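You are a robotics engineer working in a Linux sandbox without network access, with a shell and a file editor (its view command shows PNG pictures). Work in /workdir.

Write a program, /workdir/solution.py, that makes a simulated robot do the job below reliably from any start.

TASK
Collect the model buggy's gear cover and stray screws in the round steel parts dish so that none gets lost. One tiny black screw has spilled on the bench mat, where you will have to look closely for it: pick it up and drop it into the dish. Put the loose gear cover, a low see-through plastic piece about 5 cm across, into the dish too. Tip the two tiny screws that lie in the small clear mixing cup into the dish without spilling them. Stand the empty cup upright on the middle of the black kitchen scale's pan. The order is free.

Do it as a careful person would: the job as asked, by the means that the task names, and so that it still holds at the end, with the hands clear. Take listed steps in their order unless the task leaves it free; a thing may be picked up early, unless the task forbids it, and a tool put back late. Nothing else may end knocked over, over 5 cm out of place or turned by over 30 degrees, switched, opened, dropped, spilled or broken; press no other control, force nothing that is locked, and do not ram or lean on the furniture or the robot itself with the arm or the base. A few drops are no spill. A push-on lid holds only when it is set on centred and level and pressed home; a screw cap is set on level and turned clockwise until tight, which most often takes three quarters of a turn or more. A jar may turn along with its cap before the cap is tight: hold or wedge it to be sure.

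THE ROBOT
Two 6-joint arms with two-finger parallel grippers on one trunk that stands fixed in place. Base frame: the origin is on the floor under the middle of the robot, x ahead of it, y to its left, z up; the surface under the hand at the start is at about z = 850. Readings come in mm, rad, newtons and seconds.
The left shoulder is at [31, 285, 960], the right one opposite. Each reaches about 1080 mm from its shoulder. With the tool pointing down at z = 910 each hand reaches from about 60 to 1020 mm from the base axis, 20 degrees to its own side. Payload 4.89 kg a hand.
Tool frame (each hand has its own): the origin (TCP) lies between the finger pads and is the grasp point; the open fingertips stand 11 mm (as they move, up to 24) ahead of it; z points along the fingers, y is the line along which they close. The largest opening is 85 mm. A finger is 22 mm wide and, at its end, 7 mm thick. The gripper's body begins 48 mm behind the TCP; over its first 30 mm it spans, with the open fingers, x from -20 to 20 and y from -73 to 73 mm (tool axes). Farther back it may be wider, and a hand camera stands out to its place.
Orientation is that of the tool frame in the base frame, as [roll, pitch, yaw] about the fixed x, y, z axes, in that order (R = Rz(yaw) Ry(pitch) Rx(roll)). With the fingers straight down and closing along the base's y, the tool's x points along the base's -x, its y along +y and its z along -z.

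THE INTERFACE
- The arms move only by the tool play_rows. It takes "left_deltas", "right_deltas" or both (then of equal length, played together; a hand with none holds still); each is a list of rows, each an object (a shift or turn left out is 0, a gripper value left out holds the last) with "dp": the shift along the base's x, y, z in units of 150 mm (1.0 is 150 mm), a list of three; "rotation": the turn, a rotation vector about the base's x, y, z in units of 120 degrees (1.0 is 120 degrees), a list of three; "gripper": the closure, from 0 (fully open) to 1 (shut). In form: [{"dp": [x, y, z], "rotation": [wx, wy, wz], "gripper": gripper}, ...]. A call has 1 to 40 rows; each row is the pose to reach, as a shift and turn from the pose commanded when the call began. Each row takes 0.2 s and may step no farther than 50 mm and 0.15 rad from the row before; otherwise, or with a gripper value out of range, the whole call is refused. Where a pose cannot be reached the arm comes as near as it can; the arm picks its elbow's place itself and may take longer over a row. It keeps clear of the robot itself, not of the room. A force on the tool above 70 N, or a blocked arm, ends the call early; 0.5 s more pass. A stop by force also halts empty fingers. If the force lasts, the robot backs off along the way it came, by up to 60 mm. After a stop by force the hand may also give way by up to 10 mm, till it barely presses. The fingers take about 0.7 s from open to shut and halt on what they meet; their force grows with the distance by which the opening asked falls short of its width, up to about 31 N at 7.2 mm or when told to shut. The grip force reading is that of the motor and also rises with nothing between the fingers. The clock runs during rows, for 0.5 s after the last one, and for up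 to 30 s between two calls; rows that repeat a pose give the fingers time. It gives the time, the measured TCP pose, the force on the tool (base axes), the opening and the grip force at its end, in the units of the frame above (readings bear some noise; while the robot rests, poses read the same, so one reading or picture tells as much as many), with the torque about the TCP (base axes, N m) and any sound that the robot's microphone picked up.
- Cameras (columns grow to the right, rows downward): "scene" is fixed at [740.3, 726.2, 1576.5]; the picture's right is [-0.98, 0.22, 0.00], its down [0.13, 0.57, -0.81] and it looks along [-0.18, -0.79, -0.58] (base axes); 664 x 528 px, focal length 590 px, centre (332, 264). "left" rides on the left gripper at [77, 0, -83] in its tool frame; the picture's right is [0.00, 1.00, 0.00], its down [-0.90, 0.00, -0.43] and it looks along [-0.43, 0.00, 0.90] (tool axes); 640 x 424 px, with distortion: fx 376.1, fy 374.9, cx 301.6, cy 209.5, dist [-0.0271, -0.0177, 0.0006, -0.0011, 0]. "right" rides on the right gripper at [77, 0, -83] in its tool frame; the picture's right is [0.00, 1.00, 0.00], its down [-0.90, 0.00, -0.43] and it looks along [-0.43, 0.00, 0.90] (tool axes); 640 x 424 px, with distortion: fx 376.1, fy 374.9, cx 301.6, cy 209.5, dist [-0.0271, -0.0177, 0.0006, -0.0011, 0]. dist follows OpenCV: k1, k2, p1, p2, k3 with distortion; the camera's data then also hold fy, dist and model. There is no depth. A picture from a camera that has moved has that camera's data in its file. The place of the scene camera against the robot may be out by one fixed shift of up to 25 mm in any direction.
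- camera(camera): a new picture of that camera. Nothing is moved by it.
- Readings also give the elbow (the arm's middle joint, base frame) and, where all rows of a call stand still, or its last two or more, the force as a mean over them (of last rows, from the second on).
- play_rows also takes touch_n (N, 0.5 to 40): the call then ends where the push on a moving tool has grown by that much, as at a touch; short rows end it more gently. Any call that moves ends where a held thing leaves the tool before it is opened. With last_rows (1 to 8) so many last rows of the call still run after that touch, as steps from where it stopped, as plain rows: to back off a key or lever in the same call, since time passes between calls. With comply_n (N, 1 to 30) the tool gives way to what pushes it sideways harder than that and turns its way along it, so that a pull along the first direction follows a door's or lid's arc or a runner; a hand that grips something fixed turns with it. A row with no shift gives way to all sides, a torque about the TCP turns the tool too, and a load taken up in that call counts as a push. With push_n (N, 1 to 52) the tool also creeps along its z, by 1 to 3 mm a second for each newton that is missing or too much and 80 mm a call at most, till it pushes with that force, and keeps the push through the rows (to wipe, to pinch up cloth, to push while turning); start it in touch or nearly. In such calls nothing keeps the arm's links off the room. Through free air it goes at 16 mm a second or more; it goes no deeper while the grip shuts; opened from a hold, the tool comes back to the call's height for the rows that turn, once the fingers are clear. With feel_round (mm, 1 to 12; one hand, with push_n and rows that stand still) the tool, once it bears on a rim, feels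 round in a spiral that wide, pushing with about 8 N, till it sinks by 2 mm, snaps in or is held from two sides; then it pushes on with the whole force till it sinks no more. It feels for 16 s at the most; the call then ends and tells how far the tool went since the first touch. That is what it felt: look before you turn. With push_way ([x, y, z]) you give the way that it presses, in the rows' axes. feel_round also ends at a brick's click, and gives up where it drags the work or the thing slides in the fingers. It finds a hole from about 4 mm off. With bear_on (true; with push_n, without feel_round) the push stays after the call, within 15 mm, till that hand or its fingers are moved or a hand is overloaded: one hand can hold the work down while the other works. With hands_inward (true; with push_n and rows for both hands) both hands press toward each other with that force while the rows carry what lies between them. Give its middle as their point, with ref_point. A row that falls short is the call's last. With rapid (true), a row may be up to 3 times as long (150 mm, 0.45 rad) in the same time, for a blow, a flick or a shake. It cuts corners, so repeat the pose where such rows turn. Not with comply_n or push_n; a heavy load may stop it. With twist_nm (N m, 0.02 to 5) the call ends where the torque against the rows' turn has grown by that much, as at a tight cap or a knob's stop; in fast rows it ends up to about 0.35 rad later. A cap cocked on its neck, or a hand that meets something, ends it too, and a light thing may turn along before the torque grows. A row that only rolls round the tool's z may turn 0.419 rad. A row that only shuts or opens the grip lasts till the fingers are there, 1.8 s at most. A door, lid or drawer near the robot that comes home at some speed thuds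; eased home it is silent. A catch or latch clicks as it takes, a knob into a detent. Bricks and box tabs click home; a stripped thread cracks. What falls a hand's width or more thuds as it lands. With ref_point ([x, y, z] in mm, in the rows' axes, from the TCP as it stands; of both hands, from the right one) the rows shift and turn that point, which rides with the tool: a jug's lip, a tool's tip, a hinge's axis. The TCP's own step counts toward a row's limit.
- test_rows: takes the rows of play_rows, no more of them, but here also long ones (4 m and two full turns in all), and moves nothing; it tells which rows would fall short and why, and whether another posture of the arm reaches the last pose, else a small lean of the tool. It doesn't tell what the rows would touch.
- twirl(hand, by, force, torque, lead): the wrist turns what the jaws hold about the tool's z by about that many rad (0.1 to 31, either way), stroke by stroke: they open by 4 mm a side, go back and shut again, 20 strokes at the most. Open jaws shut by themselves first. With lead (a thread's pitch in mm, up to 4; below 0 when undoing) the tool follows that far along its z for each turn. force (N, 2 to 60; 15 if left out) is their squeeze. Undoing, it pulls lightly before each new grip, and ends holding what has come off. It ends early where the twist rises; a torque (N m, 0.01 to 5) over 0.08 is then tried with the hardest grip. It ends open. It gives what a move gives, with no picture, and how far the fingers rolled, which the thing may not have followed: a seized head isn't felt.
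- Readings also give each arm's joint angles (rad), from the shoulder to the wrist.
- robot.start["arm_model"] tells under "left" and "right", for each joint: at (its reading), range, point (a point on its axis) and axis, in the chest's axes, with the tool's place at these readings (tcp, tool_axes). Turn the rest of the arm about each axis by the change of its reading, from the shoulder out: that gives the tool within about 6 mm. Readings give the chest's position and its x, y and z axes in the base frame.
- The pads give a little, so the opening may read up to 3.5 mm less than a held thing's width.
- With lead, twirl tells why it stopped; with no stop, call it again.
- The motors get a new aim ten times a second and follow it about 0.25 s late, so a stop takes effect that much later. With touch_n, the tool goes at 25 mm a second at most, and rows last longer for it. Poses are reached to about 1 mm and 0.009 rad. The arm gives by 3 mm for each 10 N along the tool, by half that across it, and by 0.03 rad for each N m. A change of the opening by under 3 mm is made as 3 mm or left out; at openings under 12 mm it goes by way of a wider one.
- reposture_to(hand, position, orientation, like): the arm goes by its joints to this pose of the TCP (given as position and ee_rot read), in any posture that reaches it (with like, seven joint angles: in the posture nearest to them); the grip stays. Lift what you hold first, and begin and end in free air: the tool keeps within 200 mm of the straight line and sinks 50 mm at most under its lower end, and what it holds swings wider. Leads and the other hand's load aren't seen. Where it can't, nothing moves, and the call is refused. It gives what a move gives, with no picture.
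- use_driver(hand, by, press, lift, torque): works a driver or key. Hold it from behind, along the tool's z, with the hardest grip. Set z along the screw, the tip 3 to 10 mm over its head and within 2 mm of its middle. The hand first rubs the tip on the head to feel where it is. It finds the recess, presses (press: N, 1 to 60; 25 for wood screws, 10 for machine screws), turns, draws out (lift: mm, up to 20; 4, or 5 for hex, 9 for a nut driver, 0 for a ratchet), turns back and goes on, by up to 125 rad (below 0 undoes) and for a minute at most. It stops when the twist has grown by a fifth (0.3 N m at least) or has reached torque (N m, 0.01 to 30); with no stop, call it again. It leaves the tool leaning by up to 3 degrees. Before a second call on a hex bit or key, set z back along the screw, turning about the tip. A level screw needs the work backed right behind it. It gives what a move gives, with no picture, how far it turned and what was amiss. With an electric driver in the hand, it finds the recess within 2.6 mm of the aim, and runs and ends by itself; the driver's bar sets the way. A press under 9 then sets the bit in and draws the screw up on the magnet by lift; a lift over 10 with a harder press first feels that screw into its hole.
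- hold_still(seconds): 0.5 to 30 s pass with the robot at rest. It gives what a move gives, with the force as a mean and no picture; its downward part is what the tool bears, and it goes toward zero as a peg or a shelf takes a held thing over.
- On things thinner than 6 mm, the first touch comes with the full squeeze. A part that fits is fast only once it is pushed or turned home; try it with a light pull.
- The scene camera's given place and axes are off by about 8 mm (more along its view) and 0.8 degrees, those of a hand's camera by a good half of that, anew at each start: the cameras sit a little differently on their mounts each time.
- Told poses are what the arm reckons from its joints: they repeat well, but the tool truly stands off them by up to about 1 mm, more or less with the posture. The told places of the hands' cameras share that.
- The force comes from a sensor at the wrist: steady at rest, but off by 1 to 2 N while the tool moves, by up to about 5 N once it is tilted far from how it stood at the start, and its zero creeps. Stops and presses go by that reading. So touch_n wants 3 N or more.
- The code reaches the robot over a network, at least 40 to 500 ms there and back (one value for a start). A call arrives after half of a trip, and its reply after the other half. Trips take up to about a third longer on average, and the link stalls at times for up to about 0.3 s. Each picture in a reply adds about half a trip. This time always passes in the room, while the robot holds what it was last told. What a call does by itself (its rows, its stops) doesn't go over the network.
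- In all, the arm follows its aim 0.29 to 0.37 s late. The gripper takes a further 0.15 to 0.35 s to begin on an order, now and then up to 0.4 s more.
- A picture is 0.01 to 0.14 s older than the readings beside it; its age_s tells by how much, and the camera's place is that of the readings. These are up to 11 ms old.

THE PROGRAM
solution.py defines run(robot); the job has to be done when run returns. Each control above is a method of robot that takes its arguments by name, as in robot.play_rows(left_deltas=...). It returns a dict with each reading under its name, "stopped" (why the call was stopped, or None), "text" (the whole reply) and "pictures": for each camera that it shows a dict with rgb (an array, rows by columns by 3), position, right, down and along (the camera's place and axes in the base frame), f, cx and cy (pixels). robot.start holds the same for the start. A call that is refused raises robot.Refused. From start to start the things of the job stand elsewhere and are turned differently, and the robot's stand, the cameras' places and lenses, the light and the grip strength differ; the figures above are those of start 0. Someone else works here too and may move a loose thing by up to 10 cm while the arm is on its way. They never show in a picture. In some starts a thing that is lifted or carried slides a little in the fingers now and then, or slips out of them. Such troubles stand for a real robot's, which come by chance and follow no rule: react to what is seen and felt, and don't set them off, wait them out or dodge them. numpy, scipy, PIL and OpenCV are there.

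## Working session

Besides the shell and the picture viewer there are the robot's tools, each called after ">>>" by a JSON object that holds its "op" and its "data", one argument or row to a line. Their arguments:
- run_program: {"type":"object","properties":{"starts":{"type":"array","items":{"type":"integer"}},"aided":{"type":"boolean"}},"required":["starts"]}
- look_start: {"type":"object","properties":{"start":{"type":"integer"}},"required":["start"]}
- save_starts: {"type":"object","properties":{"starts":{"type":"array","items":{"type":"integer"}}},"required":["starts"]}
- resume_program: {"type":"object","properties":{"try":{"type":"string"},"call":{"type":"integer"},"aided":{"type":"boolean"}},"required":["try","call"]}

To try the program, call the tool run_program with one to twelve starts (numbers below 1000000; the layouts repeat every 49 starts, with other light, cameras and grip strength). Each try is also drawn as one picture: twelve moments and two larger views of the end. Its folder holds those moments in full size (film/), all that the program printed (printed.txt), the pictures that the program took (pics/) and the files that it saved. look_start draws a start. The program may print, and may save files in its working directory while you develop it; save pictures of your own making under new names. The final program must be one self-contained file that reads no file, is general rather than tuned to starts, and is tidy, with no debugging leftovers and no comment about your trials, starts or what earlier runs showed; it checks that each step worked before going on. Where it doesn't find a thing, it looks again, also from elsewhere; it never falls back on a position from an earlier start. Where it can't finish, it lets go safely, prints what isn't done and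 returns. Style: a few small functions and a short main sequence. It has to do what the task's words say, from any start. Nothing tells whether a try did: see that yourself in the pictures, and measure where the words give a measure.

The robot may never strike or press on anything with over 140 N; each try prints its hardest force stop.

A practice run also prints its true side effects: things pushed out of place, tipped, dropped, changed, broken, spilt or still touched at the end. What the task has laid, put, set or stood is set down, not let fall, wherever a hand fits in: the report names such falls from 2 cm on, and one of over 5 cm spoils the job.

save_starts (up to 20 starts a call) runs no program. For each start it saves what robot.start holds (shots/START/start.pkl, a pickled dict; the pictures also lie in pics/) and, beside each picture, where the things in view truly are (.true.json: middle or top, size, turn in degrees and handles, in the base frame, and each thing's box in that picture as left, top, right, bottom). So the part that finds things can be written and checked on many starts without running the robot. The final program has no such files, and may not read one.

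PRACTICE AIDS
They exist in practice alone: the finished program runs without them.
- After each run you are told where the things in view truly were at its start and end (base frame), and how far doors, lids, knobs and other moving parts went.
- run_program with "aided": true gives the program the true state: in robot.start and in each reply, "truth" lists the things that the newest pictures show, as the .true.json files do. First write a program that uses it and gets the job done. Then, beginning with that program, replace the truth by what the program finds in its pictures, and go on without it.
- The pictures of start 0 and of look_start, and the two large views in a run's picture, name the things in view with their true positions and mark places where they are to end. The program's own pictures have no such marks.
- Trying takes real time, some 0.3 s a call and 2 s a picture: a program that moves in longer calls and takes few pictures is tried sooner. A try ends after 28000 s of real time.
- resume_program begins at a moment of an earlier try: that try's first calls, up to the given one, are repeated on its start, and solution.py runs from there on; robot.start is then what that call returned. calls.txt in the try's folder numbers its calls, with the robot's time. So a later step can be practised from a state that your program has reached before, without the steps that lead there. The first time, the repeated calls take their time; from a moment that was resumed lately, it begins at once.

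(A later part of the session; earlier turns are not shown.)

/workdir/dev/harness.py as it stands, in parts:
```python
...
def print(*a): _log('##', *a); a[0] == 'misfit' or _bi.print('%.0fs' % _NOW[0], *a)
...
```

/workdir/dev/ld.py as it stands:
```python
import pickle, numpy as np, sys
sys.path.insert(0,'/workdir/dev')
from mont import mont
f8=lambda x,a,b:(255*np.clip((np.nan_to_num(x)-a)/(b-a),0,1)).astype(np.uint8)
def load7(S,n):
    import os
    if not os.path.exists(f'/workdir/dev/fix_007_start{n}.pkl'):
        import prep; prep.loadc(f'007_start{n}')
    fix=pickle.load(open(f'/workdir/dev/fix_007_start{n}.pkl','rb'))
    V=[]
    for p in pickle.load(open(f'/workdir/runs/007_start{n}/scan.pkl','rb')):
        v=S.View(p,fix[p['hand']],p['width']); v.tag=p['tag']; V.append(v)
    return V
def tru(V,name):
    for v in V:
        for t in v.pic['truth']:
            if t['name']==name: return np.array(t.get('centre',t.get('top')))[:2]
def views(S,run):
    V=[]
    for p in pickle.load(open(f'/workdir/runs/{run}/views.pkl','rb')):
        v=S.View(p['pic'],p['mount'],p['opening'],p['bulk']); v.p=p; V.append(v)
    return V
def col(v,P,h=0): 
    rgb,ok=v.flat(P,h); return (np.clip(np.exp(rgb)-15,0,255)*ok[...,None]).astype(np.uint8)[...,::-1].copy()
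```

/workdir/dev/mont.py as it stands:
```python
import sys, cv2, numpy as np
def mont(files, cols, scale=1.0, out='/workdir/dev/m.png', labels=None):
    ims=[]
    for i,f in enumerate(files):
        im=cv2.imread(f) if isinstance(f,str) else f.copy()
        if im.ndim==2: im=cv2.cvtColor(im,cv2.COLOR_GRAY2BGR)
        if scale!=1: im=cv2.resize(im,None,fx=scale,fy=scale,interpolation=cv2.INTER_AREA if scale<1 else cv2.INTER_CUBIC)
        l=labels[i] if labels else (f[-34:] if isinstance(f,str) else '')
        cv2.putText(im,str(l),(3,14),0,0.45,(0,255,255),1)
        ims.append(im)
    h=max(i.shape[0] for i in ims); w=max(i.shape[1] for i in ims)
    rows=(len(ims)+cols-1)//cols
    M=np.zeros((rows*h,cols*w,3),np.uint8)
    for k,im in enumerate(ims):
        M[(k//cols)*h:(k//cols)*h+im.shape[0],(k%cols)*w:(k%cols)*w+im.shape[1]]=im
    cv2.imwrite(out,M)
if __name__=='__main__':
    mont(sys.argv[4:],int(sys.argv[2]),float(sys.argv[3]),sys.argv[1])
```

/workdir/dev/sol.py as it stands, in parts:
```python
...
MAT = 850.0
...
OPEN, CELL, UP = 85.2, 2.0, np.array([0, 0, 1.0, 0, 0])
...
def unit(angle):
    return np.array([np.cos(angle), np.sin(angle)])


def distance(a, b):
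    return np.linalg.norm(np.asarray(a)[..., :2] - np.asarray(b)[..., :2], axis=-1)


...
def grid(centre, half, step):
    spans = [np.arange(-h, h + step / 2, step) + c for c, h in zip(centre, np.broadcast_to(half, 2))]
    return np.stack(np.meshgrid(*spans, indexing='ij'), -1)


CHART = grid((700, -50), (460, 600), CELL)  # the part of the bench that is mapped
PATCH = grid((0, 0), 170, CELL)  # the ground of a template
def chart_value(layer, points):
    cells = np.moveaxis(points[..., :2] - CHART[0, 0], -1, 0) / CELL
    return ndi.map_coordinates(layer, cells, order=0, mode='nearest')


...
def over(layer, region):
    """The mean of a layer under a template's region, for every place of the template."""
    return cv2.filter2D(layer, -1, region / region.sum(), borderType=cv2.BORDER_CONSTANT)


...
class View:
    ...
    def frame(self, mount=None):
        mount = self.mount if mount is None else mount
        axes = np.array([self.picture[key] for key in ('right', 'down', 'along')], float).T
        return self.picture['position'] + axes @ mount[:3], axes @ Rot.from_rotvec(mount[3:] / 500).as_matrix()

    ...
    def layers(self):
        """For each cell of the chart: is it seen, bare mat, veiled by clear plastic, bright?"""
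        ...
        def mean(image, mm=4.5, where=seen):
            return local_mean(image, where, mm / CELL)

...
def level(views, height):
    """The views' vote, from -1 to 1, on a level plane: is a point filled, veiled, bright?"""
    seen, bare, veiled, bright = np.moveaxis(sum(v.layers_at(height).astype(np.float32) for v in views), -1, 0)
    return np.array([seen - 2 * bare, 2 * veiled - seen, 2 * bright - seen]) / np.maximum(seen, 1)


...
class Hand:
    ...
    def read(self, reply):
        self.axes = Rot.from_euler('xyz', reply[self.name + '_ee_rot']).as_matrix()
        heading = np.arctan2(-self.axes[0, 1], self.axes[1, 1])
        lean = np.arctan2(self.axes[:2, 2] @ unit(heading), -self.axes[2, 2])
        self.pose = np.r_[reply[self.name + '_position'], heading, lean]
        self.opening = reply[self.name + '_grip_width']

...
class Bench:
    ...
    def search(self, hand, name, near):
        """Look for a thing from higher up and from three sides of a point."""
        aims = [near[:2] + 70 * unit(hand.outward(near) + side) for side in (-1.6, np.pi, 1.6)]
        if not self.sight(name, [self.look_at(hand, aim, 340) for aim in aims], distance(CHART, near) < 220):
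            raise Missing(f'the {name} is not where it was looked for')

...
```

```bash
cd /workdir/dev; cat > t17.py <<'E'
import sol as S, numpy as np, cv2
from sol import *
from ld import *
np.set_printoptions(precision=2,suppress=True)
def cup_lie(views, near):
    turns = np.radians(range(0, 360, 15))
    best = []
    for tilt, angle in [(0, 0), (np.pi, 0)] + [(1.47, angle) for angle in turns]:
        cone = np.array([[*(r * unit(t)), z] for r, z in ((17, -27.5), (22.5, 27.5)) for t in turns])
        cone = Rot.from_euler('yz', [tilt, angle]).apply(cone)
        score = 0
        for view in views:
            eye = view.frame()[0] - [*near[:2], MAT - cone[:, 2].min()]
            flat = eye[:2] + (cone[:, :2] - eye[:2]) * (eye[2] - cone[:, 2].min() - 24) / (eye[2] - cone[:, 2:])
            hull = cv2.convexHull(np.round((flat[:, ::-1] - PATCH[0, 0]) / CELL * 8).astype(np.int32))
            outside = CELL * ndi.distance_transform_edt(cv2.fillConvexPoly(np.ones(PATCH.shape[:2], np.uint8), hull, 0, shift=3))
            filled = level([view], 24)[0]
            score += (over(filled, outside <= G) - over(filled, (outside > G) & (outside < G + 9))) / 2
        score = score * (distance(CHART, near) < 40) / len(views)
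        best.append((score.max(), *CHART.reshape(-1, 2)[score.argmax()], np.degrees(angle), np.degrees(tilt)))
    return np.array(best)
ims=[]
for run,sets in [('010_start49',[[30],[35],[35,36],[32,33,34],[32,33,34,35],[37,38,39,40]]),('010_start50',[[28],[33],[30,31,32],[30,31,32,33]]),('010_start53',[[207],[212],[209,210,211,212]]),('010_start58',[[28],[39],[36,37,38,39],[43,44,45,46]])]:
    V=views(S,run)
    for s in sets:
        t=[t for i in s for t in V[i].p['truth'] if t['name']=='mixing cup'][-1]
        c=np.array(t['centre'][:2])
        for G in (2,4):
            b=cup_lie([V[i] for i in s],c+3); ly=b[2:][np.argmax(b[2:,0])]; opp=b[2:][np.abs((b[2:,3]-ly[3]+180)%360-180)>90][:,0].max()
            print(run[-2:],s,'G',G,'true tilt',t.get('tilt'),t['yaw'],'| up %.2f inv %.2f lying %.2f (opp %.2f) ang %d'%(b[0,0],b[1,0],ly[0],opp,ly[3]),b[np.argmax(b[:,0])][1:3]-c)
        if len(s)==1:
            v=V[s[0]]; P=grid(c,60,0.5); im=col(v,P); m=chart_value(v.layers[...,1],P); im[(m>0)&(cv2.erode(m,np.ones((3,3)))==0)]=(0,255,0); ims.append(im)
mont(ims,8,0.8)
E
python3 t17.py
```

```text
49 [30] G 2 true tilt 0 170.0 | up 0.70 inv 0.57 lying 0.65 (opp 0.63) ang 195 [-4.  0.]
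49 [30] G 4 true tilt 0 170.0 | up 0.73 inv 0.64 lying 0.65 (opp 0.60) ang 195 [-4.  0.]
49 [35] G 2 true tilt 86 95.0 | up 0.55 inv 0.46 lying 0.62 (opp 0.57) ang 180 [-3. -1.]
49 [35] G 4 true tilt 86 95.0 | up 0.54 inv 0.46 lying 0.71 (opp 0.60) ang 180 [-3. -1.]
49 [35, 36] G 2 true tilt 86 95.0 | up 0.53 inv 0.45 lying 0.61 (opp 0.55) ang 180 [-5. -1.]
49 [35, 36] G 4 true tilt 86 95.0 | up 0.52 inv 0.45 lying 0.69 (opp 0.61) ang 180 [-3. -1.]
49 [32, 33, 34] G 2 true tilt 86 95.0 | up 0.39 inv 0.41 lying 0.47 (opp 0.44) ang 180 [-3. -1.]
49 [32, 33, 34] G 4 true tilt 86 95.0 | up 0.44 inv 0.45 lying 0.52 (opp 0.49) ang 180 [-1. -1.]
49 [32, 33, 34, 35] G 2 true tilt 86 95.0 | up 0.42 inv 0.40 lying 0.51 (opp 0.45) ang 180 [-3. -1.]
49 [32, 33, 34, 35] G 4 true tilt 86 95.0 | up 0.45 inv 0.44 lying 0.57 (opp 0.51) ang 180 [-1. -1.]
49 [37, 38, 39, 40] G 2 true tilt 86 107.0 | up 0.55 inv 0.53 lying 0.63 (opp 0.57) ang 195 [-1.  0.]
49 [37, 38, 39, 40] G 4 true tilt 86 107.0 | up 0.55 inv 0.55 lying 0.71 (opp 0.64) ang 195 [-1.  0.]
50 [28] G 2 true tilt 0 -40.0 | up 0.88 inv 0.67 lying 0.69 (opp 0.65) ang 45 [-1. -5.]
50 [28] G 4 true tilt 0 -40.0 | up 0.88 inv 0.79 lying 0.72 (opp 0.68) ang 59 [-1. -5.]
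50 [33] G 2 true tilt 180 -42.0 | up 0.81 inv 0.70 lying 0.78 (opp 0.73) ang 45 [-2. -7.]
50 [33] G 4 true tilt 180 -42.0 | up 0.83 inv 0.80 lying 0.79 (opp 0.74) ang 45 [-2. -7.]
50 [30, 31, 32] G 2 true tilt 180 -42.0 | up 0.74 inv 0.75 lying 0.74 (opp 0.73) ang 195 [ 2. -1.]
50 [30, 31, 32] G 4 true tilt 180 -42.0 | up 0.76 inv 0.81 lying 0.74 (opp 0.73) ang 195 [ 2. -1.]
50 [30, 31, 32, 33] G 2 true tilt 180 -42.0 | up 0.74 inv 0.74 lying 0.73 (opp 0.73) ang 195 [-4. -3.]
50 [30, 31, 32, 33] G 4 true tilt 180 -42.0 | up 0.77 inv 0.81 lying 0.73 (opp 0.73) ang 29 [ 2. -1.]
53 [207] G 2 true tilt 0 87.0 | up 0.85 inv 0.62 lying 0.67 (opp 0.65) ang 0 [-2. -1.]
53 [207] G 4 true tilt 0 87.0 | up 0.86 inv 0.72 lying 0.71 (opp 0.69) ang 0 [-2.  1.]
53 [212] G 2 true tilt 180 44.0 | up 0.78 inv 0.71 lying 0.78 (opp 0.74) ang 29 [-5.  0.]
53 [212] G 4 true tilt 180 44.0 | up 0.78 inv 0.82 lying 0.80 (opp 0.77) ang 29 [1. 2.]
53 [209, 210, 211, 212] G 2 true tilt 180 44.0 | up 0.68 inv 0.65 lying 0.64 (opp 0.62) ang 180 [-5.  0.]
53 [209, 210, 211, 212] G 4 true tilt 180 44.0 | up 0.69 inv 0.72 lying 0.64 (opp 0.63) ang 180 [1. 0.]
58 [28] G 2 true tilt 0 -125.0 | up 0.82 inv 0.59 lying 0.68 (opp 0.66) ang 75 [-1. -1.]
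58 [28] G 4 true tilt 0 -125.0 | up 0.86 inv 0.70 lying 0.69 (opp 0.69) ang 75 [-1.  1.]
58 [39] G 2 true tilt 0 -136.0 | up 0.64 inv 0.52 lying 0.64 (opp 0.63) ang 270 [ 7. 10.]
58 [39] G 4 true tilt 0 -136.0 | up 0.69 inv 0.64 lying 0.62 (opp 0.62) ang 270 [1. 2.]
58 [36, 37, 38, 39] G 2 true tilt 0 -136.0 | up 0.66 inv 0.54 lying 0.59 (opp 0.58) ang 75 [1. 0.]
58 [36, 37, 38, 39] G 4 true tilt 0 -136.0 | up 0.68 inv 0.62 lying 0.57 (opp 0.57) ang 90 [1. 0.]
58 [43, 44, 45, 46] G 2 true tilt 0 -126.0 | up 0.79 inv 0.64 lying 0.66 (opp 0.63) ang 75 [-1. -1.]
58 [43, 44, 45, 46] G 4 true tilt 0 -126.0 | up 0.78 inv 0.72 lying 0.65 (opp 0.62) ang 75 [-1. -1.]
```

View /workdir/dev/m.png

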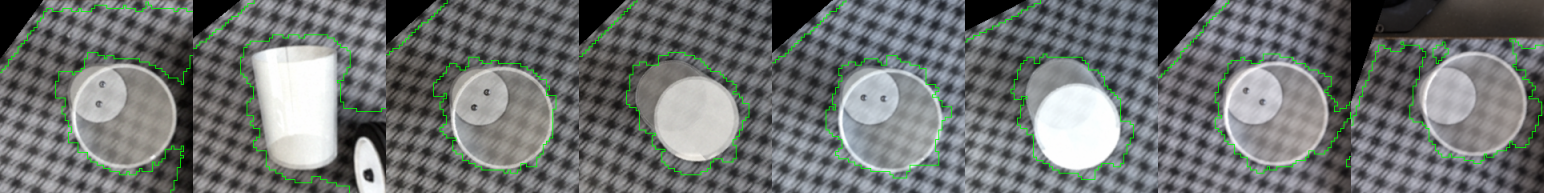

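```bash
cd /workdir/dev; python3 - <<'E'
s=open('t17.py').read()
i=s.index('def cup_lie'); j=s.index('ims=[]')
s=s[:i]+'''def cup_lie(views, near):
    points, patch, turns = grid(near, 90, 1), grid((0, 0), 56, 1), np.radians(range(0, 360, 10))
    cone = np.array([[*(r * unit(t)), z] for r, z in ((17, -27.5), (22.5, 27.5)) for t in turns])
    best = []; greys=[view.flat(points, 24) for view in views]
    for tilt, angle in [(0, 0), (np.pi, 0)] + [(1.47, angle) for angle in turns]:
        body, score = Rot.from_euler('yz', [tilt, angle]).apply(cone), 0
        body[:, 2] -= body[:, 2].min()
        for view,(g,seen) in zip(views,greys):
            eye = view.frame()[0] - [*near[:2], MAT]
            shade = eye[:2] + (body[:, :2] - eye[:2]) * (eye[2] - 24) / (eye[2] - body[:, 2:])
            hull = cv2.convexHull(np.round(8 * (shade[:, ::-1] - patch[0, 0])).astype(np.int32))
            inside = cv2.fillConvexPoly(np.zeros(patch.shape[:2], np.uint8), hull, 1, shift=3)>0
            grey = g.mean(2)
            grey = np.where(seen, grey, np.median(grey[seen]))
            grey = np.clip(grey, *(np.percentile(grey[seen],25) + np.array([0, 0.7]))).astype(np.float32)
            score += over(grey, inside & ~ndi.binary_erosion(inside, iterations=G)) - over(grey, ~inside & ndi.binary_dilation(inside, iterations=G))
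        score = score * (distance(points, near) < 35) / len(views)
        best.append((score.max(), *points.reshape(-1, 2)[score.argmax()], np.degrees(angle), np.degrees(tilt)))
    return np.array(best)
'''+s[j:]
s=s.replace("for G in (2,4)","for G in (2,3)").replace("        if len(s)==1:","        if 0:").replace("mont(ims,8,0.8)","")
open('t18.py','w').write(s)
E
python3 t18.py
```

```text
49 [30] G 2 true tilt 0 170.0 | up 0.31 inv 0.14 lying 0.15 (opp 0.14) ang 90 [-3.  1.]
49 [30] G 3 true tilt 0 170.0 | up 0.35 inv 0.19 lying 0.19 (opp 0.16) ang 80 [-3.  1.]
49 [35] G 2 true tilt 86 95.0 | up 0.12 inv 0.12 lying 0.25 (opp 0.19) ang 190 [0. 2.]
49 [35] G 3 true tilt 86 95.0 | up 0.13 inv 0.14 lying 0.30 (opp 0.23) ang 190 [0. 2.]
49 [35, 36] G 2 true tilt 86 95.0 | up 0.10 inv 0.09 lying 0.25 (opp 0.20) ang 190 [0. 2.]
49 [35, 36] G 3 true tilt 86 95.0 | up 0.12 inv 0.12 lying 0.31 (opp 0.25) ang 190 [0. 2.]
49 [32, 33, 34] G 2 true tilt 86 95.0 | up 0.10 inv 0.13 lying 0.20 (opp 0.16) ang 190 [-1.  2.]
49 [32, 33, 34] G 3 true tilt 86 95.0 | up 0.13 inv 0.17 lying 0.24 (opp 0.19) ang 190 [-1.  2.]
49 [32, 33, 34, 35] G 2 true tilt 86 95.0 | up 0.09 inv 0.12 lying 0.20 (opp 0.16) ang 190 [-1.  2.]
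49 [32, 33, 34, 35] G 3 true tilt 86 95.0 | up 0.12 inv 0.15 lying 0.25 (opp 0.20) ang 190 [0. 2.]
49 [37, 38, 39, 40] G 2 true tilt 86 107.0 | up 0.08 inv 0.08 lying 0.20 (opp 0.16) ang 200 [-1.  2.]
49 [37, 38, 39, 40] G 3 true tilt 86 107.0 | up 0.10 inv 0.11 lying 0.26 (opp 0.20) ang 200 [-1.  2.]
50 [28] G 2 true tilt 0 -40.0 | up 0.34 inv 0.13 lying 0.15 (opp 0.14) ang 170 [ 0. -2.]
50 [28] G 3 true tilt 0 -40.0 | up 0.38 inv 0.17 lying 0.18 (opp 0.17) ang 330 [ 0. -2.]
50 [33] G 2 true tilt 180 -42.0 | up 0.14 inv 0.23 lying 0.13 (opp 0.13) ang 350 [ 1. -1.]
50 [33] G 3 true tilt 180 -42.0 | up 0.18 inv 0.28 lying 0.18 (opp 0.17) ang 160 [ 1. -1.]
50 [30, 31, 32] G 2 true tilt 180 -42.0 | up 0.11 inv 0.22 lying 0.09 (opp 0.08) ang 350 [ 2. -1.]
50 [30, 31, 32] G 3 true tilt 180 -42.0 | up 0.14 inv 0.27 lying 0.11 (opp 0.11) ang 350 [ 2. -1.]
50 [30, 31, 32, 33] G 2 true tilt 180 -42.0 | up 0.12 inv 0.22 lying 0.09 (opp 0.08) ang 210 [ 2. -1.]
50 [30, 31, 32, 33] G 3 true tilt 180 -42.0 | up 0.14 inv 0.27 lying 0.12 (opp 0.10) ang 210 [ 2. -1.]
53 [207] G 2 true tilt 0 87.0 | up 0.26 inv 0.11 lying 0.13 (opp 0.12) ang 170 [-1.  1.]
53 [207] G 3 true tilt 0 87.0 | up 0.30 inv 0.14 lying 0.16 (opp 0.15) ang 170 [-1.  1.]
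53 [212] G 2 true tilt 180 44.0 | up 0.14 inv 0.22 lying 0.14 (opp 0.12) ang 20 [0. 2.]
53 [212] G 3 true tilt 180 44.0 | up 0.18 inv 0.28 lying 0.19 (opp 0.16) ang 20 [0. 2.]
53 [209, 210, 211, 212] G 2 true tilt 180 44.0 | up 0.12 inv 0.18 lying 0.09 (opp 0.08) ang 180 [1. 1.]
53 [209, 210, 211, 212] G 3 true tilt 180 44.0 | up 0.15 inv 0.24 lying 0.12 (opp 0.11) ang 180 [1. 1.]
58 [28] G 2 true tilt 0 -125.0 | up 0.21 inv 0.11 lying 0.14 (opp 0.13) ang 340 [-1. -1.]
58 [28] G 3 true tilt 0 -125.0 | up 0.24 inv 0.14 lying 0.17 (opp 0.16) ang 340 [-1. -1.]
58 [39] G 2 true tilt 0 -136.0 | up 0.20 inv 0.12 lying 0.17 (opp 0.13) ang 180 [-1.  0.]
58 [39] G 3 true tilt 0 -136.0 | up 0.24 inv 0.15 lying 0.19 (opp 0.17) ang 180 [-1. -1.]
58 [36, 37, 38, 39] G 2 true tilt 0 -136.0 | up 0.14 inv 0.08 lying 0.09 (opp 0.08) ang 190 [-1. -1.]
58 [36, 37, 38, 39] G 3 true tilt 0 -136.0 | up 0.19 inv 0.11 lying 0.12 (opp 0.11) ang 180 [-1. -1.]
58 [43, 44, 45, 46] G 2 true tilt 0 -126.0 | up 0.12 inv 0.07 lying 0.08 (opp 0.07) ang 180 [-1.  0.]
58 [43, 44, 45, 46] G 3 true tilt 0 -126.0 | up 0.14 inv 0.09 lying 0.11 (opp 0.10) ang 210 [-1.  0.]
```

```bash
cd /workdir/dev; cat > t19.py <<'E'
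import sol as S, numpy as np, cv2, re, time
from sol import *
from ld import *
np.set_printoptions(precision=2,suppress=True)
def cup_lie(view, near, floor, radius):
    points, patch, turns = grid(near, radius + 56, 1), grid((0, 0), 56, 1), np.radians(range(0, 360, 10))
    cone = np.array([[*(r * unit(t)), z] for r, z in ((17, -27.5), (22.5, 27.5)) for t in turns])
    rgb, seen = view.flat(points, floor + 24)
    dark = np.percentile(rgb.mean(2)[seen], 25)
    grey = np.where(seen, np.clip(rgb.mean(2) - dark, 0, CL), 0.2).astype(np.float32)
    eye, best = view.frame()[0] - [*near[:2], MAT + floor], []
    for tilt, angle in [(0, 0), (np.pi, 0)] + [(1.47, angle) for angle in turns]:
        body = Rot.from_euler('yz', [tilt, angle]).apply(cone)
        shade = eye[:2] + (body[:, :2] - eye[:2]) * (eye[2] - 24) / (eye[2] - body[:, 2:] + body[:, 2].min())
        hull = cv2.convexHull(np.round(8 * (shade[:, ::-1] - patch[0, 0])).astype(np.int32))
        inside = cv2.fillConvexPoly(np.zeros(patch.shape[:2], np.uint8), hull, 1, shift=3)>0
        score = over(grey, inside & ~ndi.binary_erosion(inside, iterations=3)) - over(grey, ~inside & ndi.binary_dilation(inside, iterations=3))
        score = score * (distance(points, near) < radius)
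        best.append((score.max(), *points.reshape(-1, 2)[score.argmax()], np.degrees(angle), np.degrees(tilt)))
    return np.array(best)
ims=[]
for run in ['009_start3','009_start5','010_start55','010_start58','010_start59','010_start49','010_start50','010_start53']:
    V=views(S,run); L=open(f'/workdir/runs/{run}/log.txt').read().split('\n')
    idx=[int(re.search(r' p(\d+) ',l).group(1))-1 for l in L if 'on pan' in l][:2]
    for i in idx:
        t=[t for t in V[i].p['truth'] if t['name']=='mixing cup'][-1]
        c=np.array(t['centre'][:2]); pan=[t for t in V[i].p['truth'] if t['name']=='kitchen scale pan'][-1]['top'][:2]
        for CL in (0.7,3):
            b=cup_lie(V[i],np.array(pan),18,70); ly=b[2:][np.argmax(b[2:,0])]; opp=b[2:][np.abs((b[2:,3]-ly[3]+180)%360-180)>90][:,0].max()
            print(run[-2:],i,CL,'true tilt',t.get('tilt'),t['yaw'],'| up %.2f inv %.2f lying %.2f (opp %.2f) ang %d'%(b[0,0],b[1,0],ly[0],opp,ly[3]),b[np.argmax(b[:,0])][1:3]-c)
        ims.append(col(V[i],grid(pan,130,1),42))
mont(ims,6,1)
E
python3 t19.py
```

```text
t3 34 0.7 true tilt 0 68.0 | up 0.30 inv 0.15 lying 0.20 (opp 0.18) ang 70 [0. 0.]
t3 34 3 true tilt 0 68.0 | up 0.44 inv 0.22 lying 0.25 (opp 0.23) ang 70 [0. 0.]
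t5 32 0.7 true tilt 0 -179.0 | up 0.31 inv 0.16 lying 0.17 (opp 0.17) ang 90 [-1. -1.]
t5 32 3 true tilt 0 -179.0 | up 0.43 inv 0.25 lying 0.25 (opp 0.24) ang 170 [-1. -1.]
55 32 0.7 true tilt 0 -58.0 | up 0.27 inv 0.15 lying 0.20 (opp 0.19) ang 70 [-2.  0.]
55 32 3 true tilt 0 -58.0 | up 0.45 inv 0.24 lying 0.27 (opp 0.25) ang 70 [-2.  0.]
58 50 0.7 true tilt 0 -126.0 | up 0.32 inv 0.16 lying 0.19 (opp 0.19) ang 270 [-1.  0.]
58 50 3 true tilt 0 -126.0 | up 0.44 inv 0.23 lying 0.25 (opp 0.24) ang 260 [0. 0.]
59 32 0.7 true tilt 0 53.0 | up 0.26 inv 0.14 lying 0.19 (opp 0.18) ang 70 [-2.  1.]
59 32 3 true tilt 0 53.0 | up 0.38 inv 0.21 lying 0.24 (opp 0.24) ang 70 [-1.  1.]
49 44 0.7 true tilt 86 147.0 | up 0.12 inv 0.21 lying 0.23 (opp 0.22) ang 239 [-3.  1.]
49 44 3 true tilt 86 147.0 | up 0.24 inv 0.33 lying 0.38 (opp 0.37) ang 50 [-4. -2.]
49 45 0.7 true tilt 86 147.0 | up 0.11 inv 0.15 lying 0.28 (opp 0.22) ang 239 [-3.  1.]
49 45 3 true tilt 86 147.0 | up 0.20 inv 0.29 lying 0.49 (opp 0.38) ang 239 [-3.  1.]
50 37 0.7 true tilt 180 -24.0 | up 0.22 inv 0.27 lying 0.21 (opp 0.19) ang 59 [ 0. -1.]
50 37 3 true tilt 180 -24.0 | up 0.32 inv 0.43 lying 0.31 (opp 0.29) ang 59 [0. 0.]
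50 38 0.7 true tilt 180 -24.0 | up 0.24 inv 0.32 lying 0.24 (opp 0.24) ang 80 [ 0. -1.]
50 38 3 true tilt 180 -24.0 | up 0.37 inv 0.55 lying 0.44 (opp 0.33) ang 80 [1. 0.]
53 216 0.7 true tilt 180 77.0 | up 0.16 inv 0.19 lying 0.20 (opp 0.18) ang 50 [0. 5.]
53 216 3 true tilt 180 77.0 | up 0.27 inv 0.27 lying 0.28 (opp 0.26) ang 50 [0. 5.]
53 217 0.7 true tilt 180 77.0 | up 0.19 inv 0.25 lying 0.24 (opp 0.21) ang 70 [-2.  1.]
53 217 3 true tilt 180 77.0 | up 0.30 inv 0.40 lying 0.34 (opp 0.31) ang 70 [-1.  5.]
```

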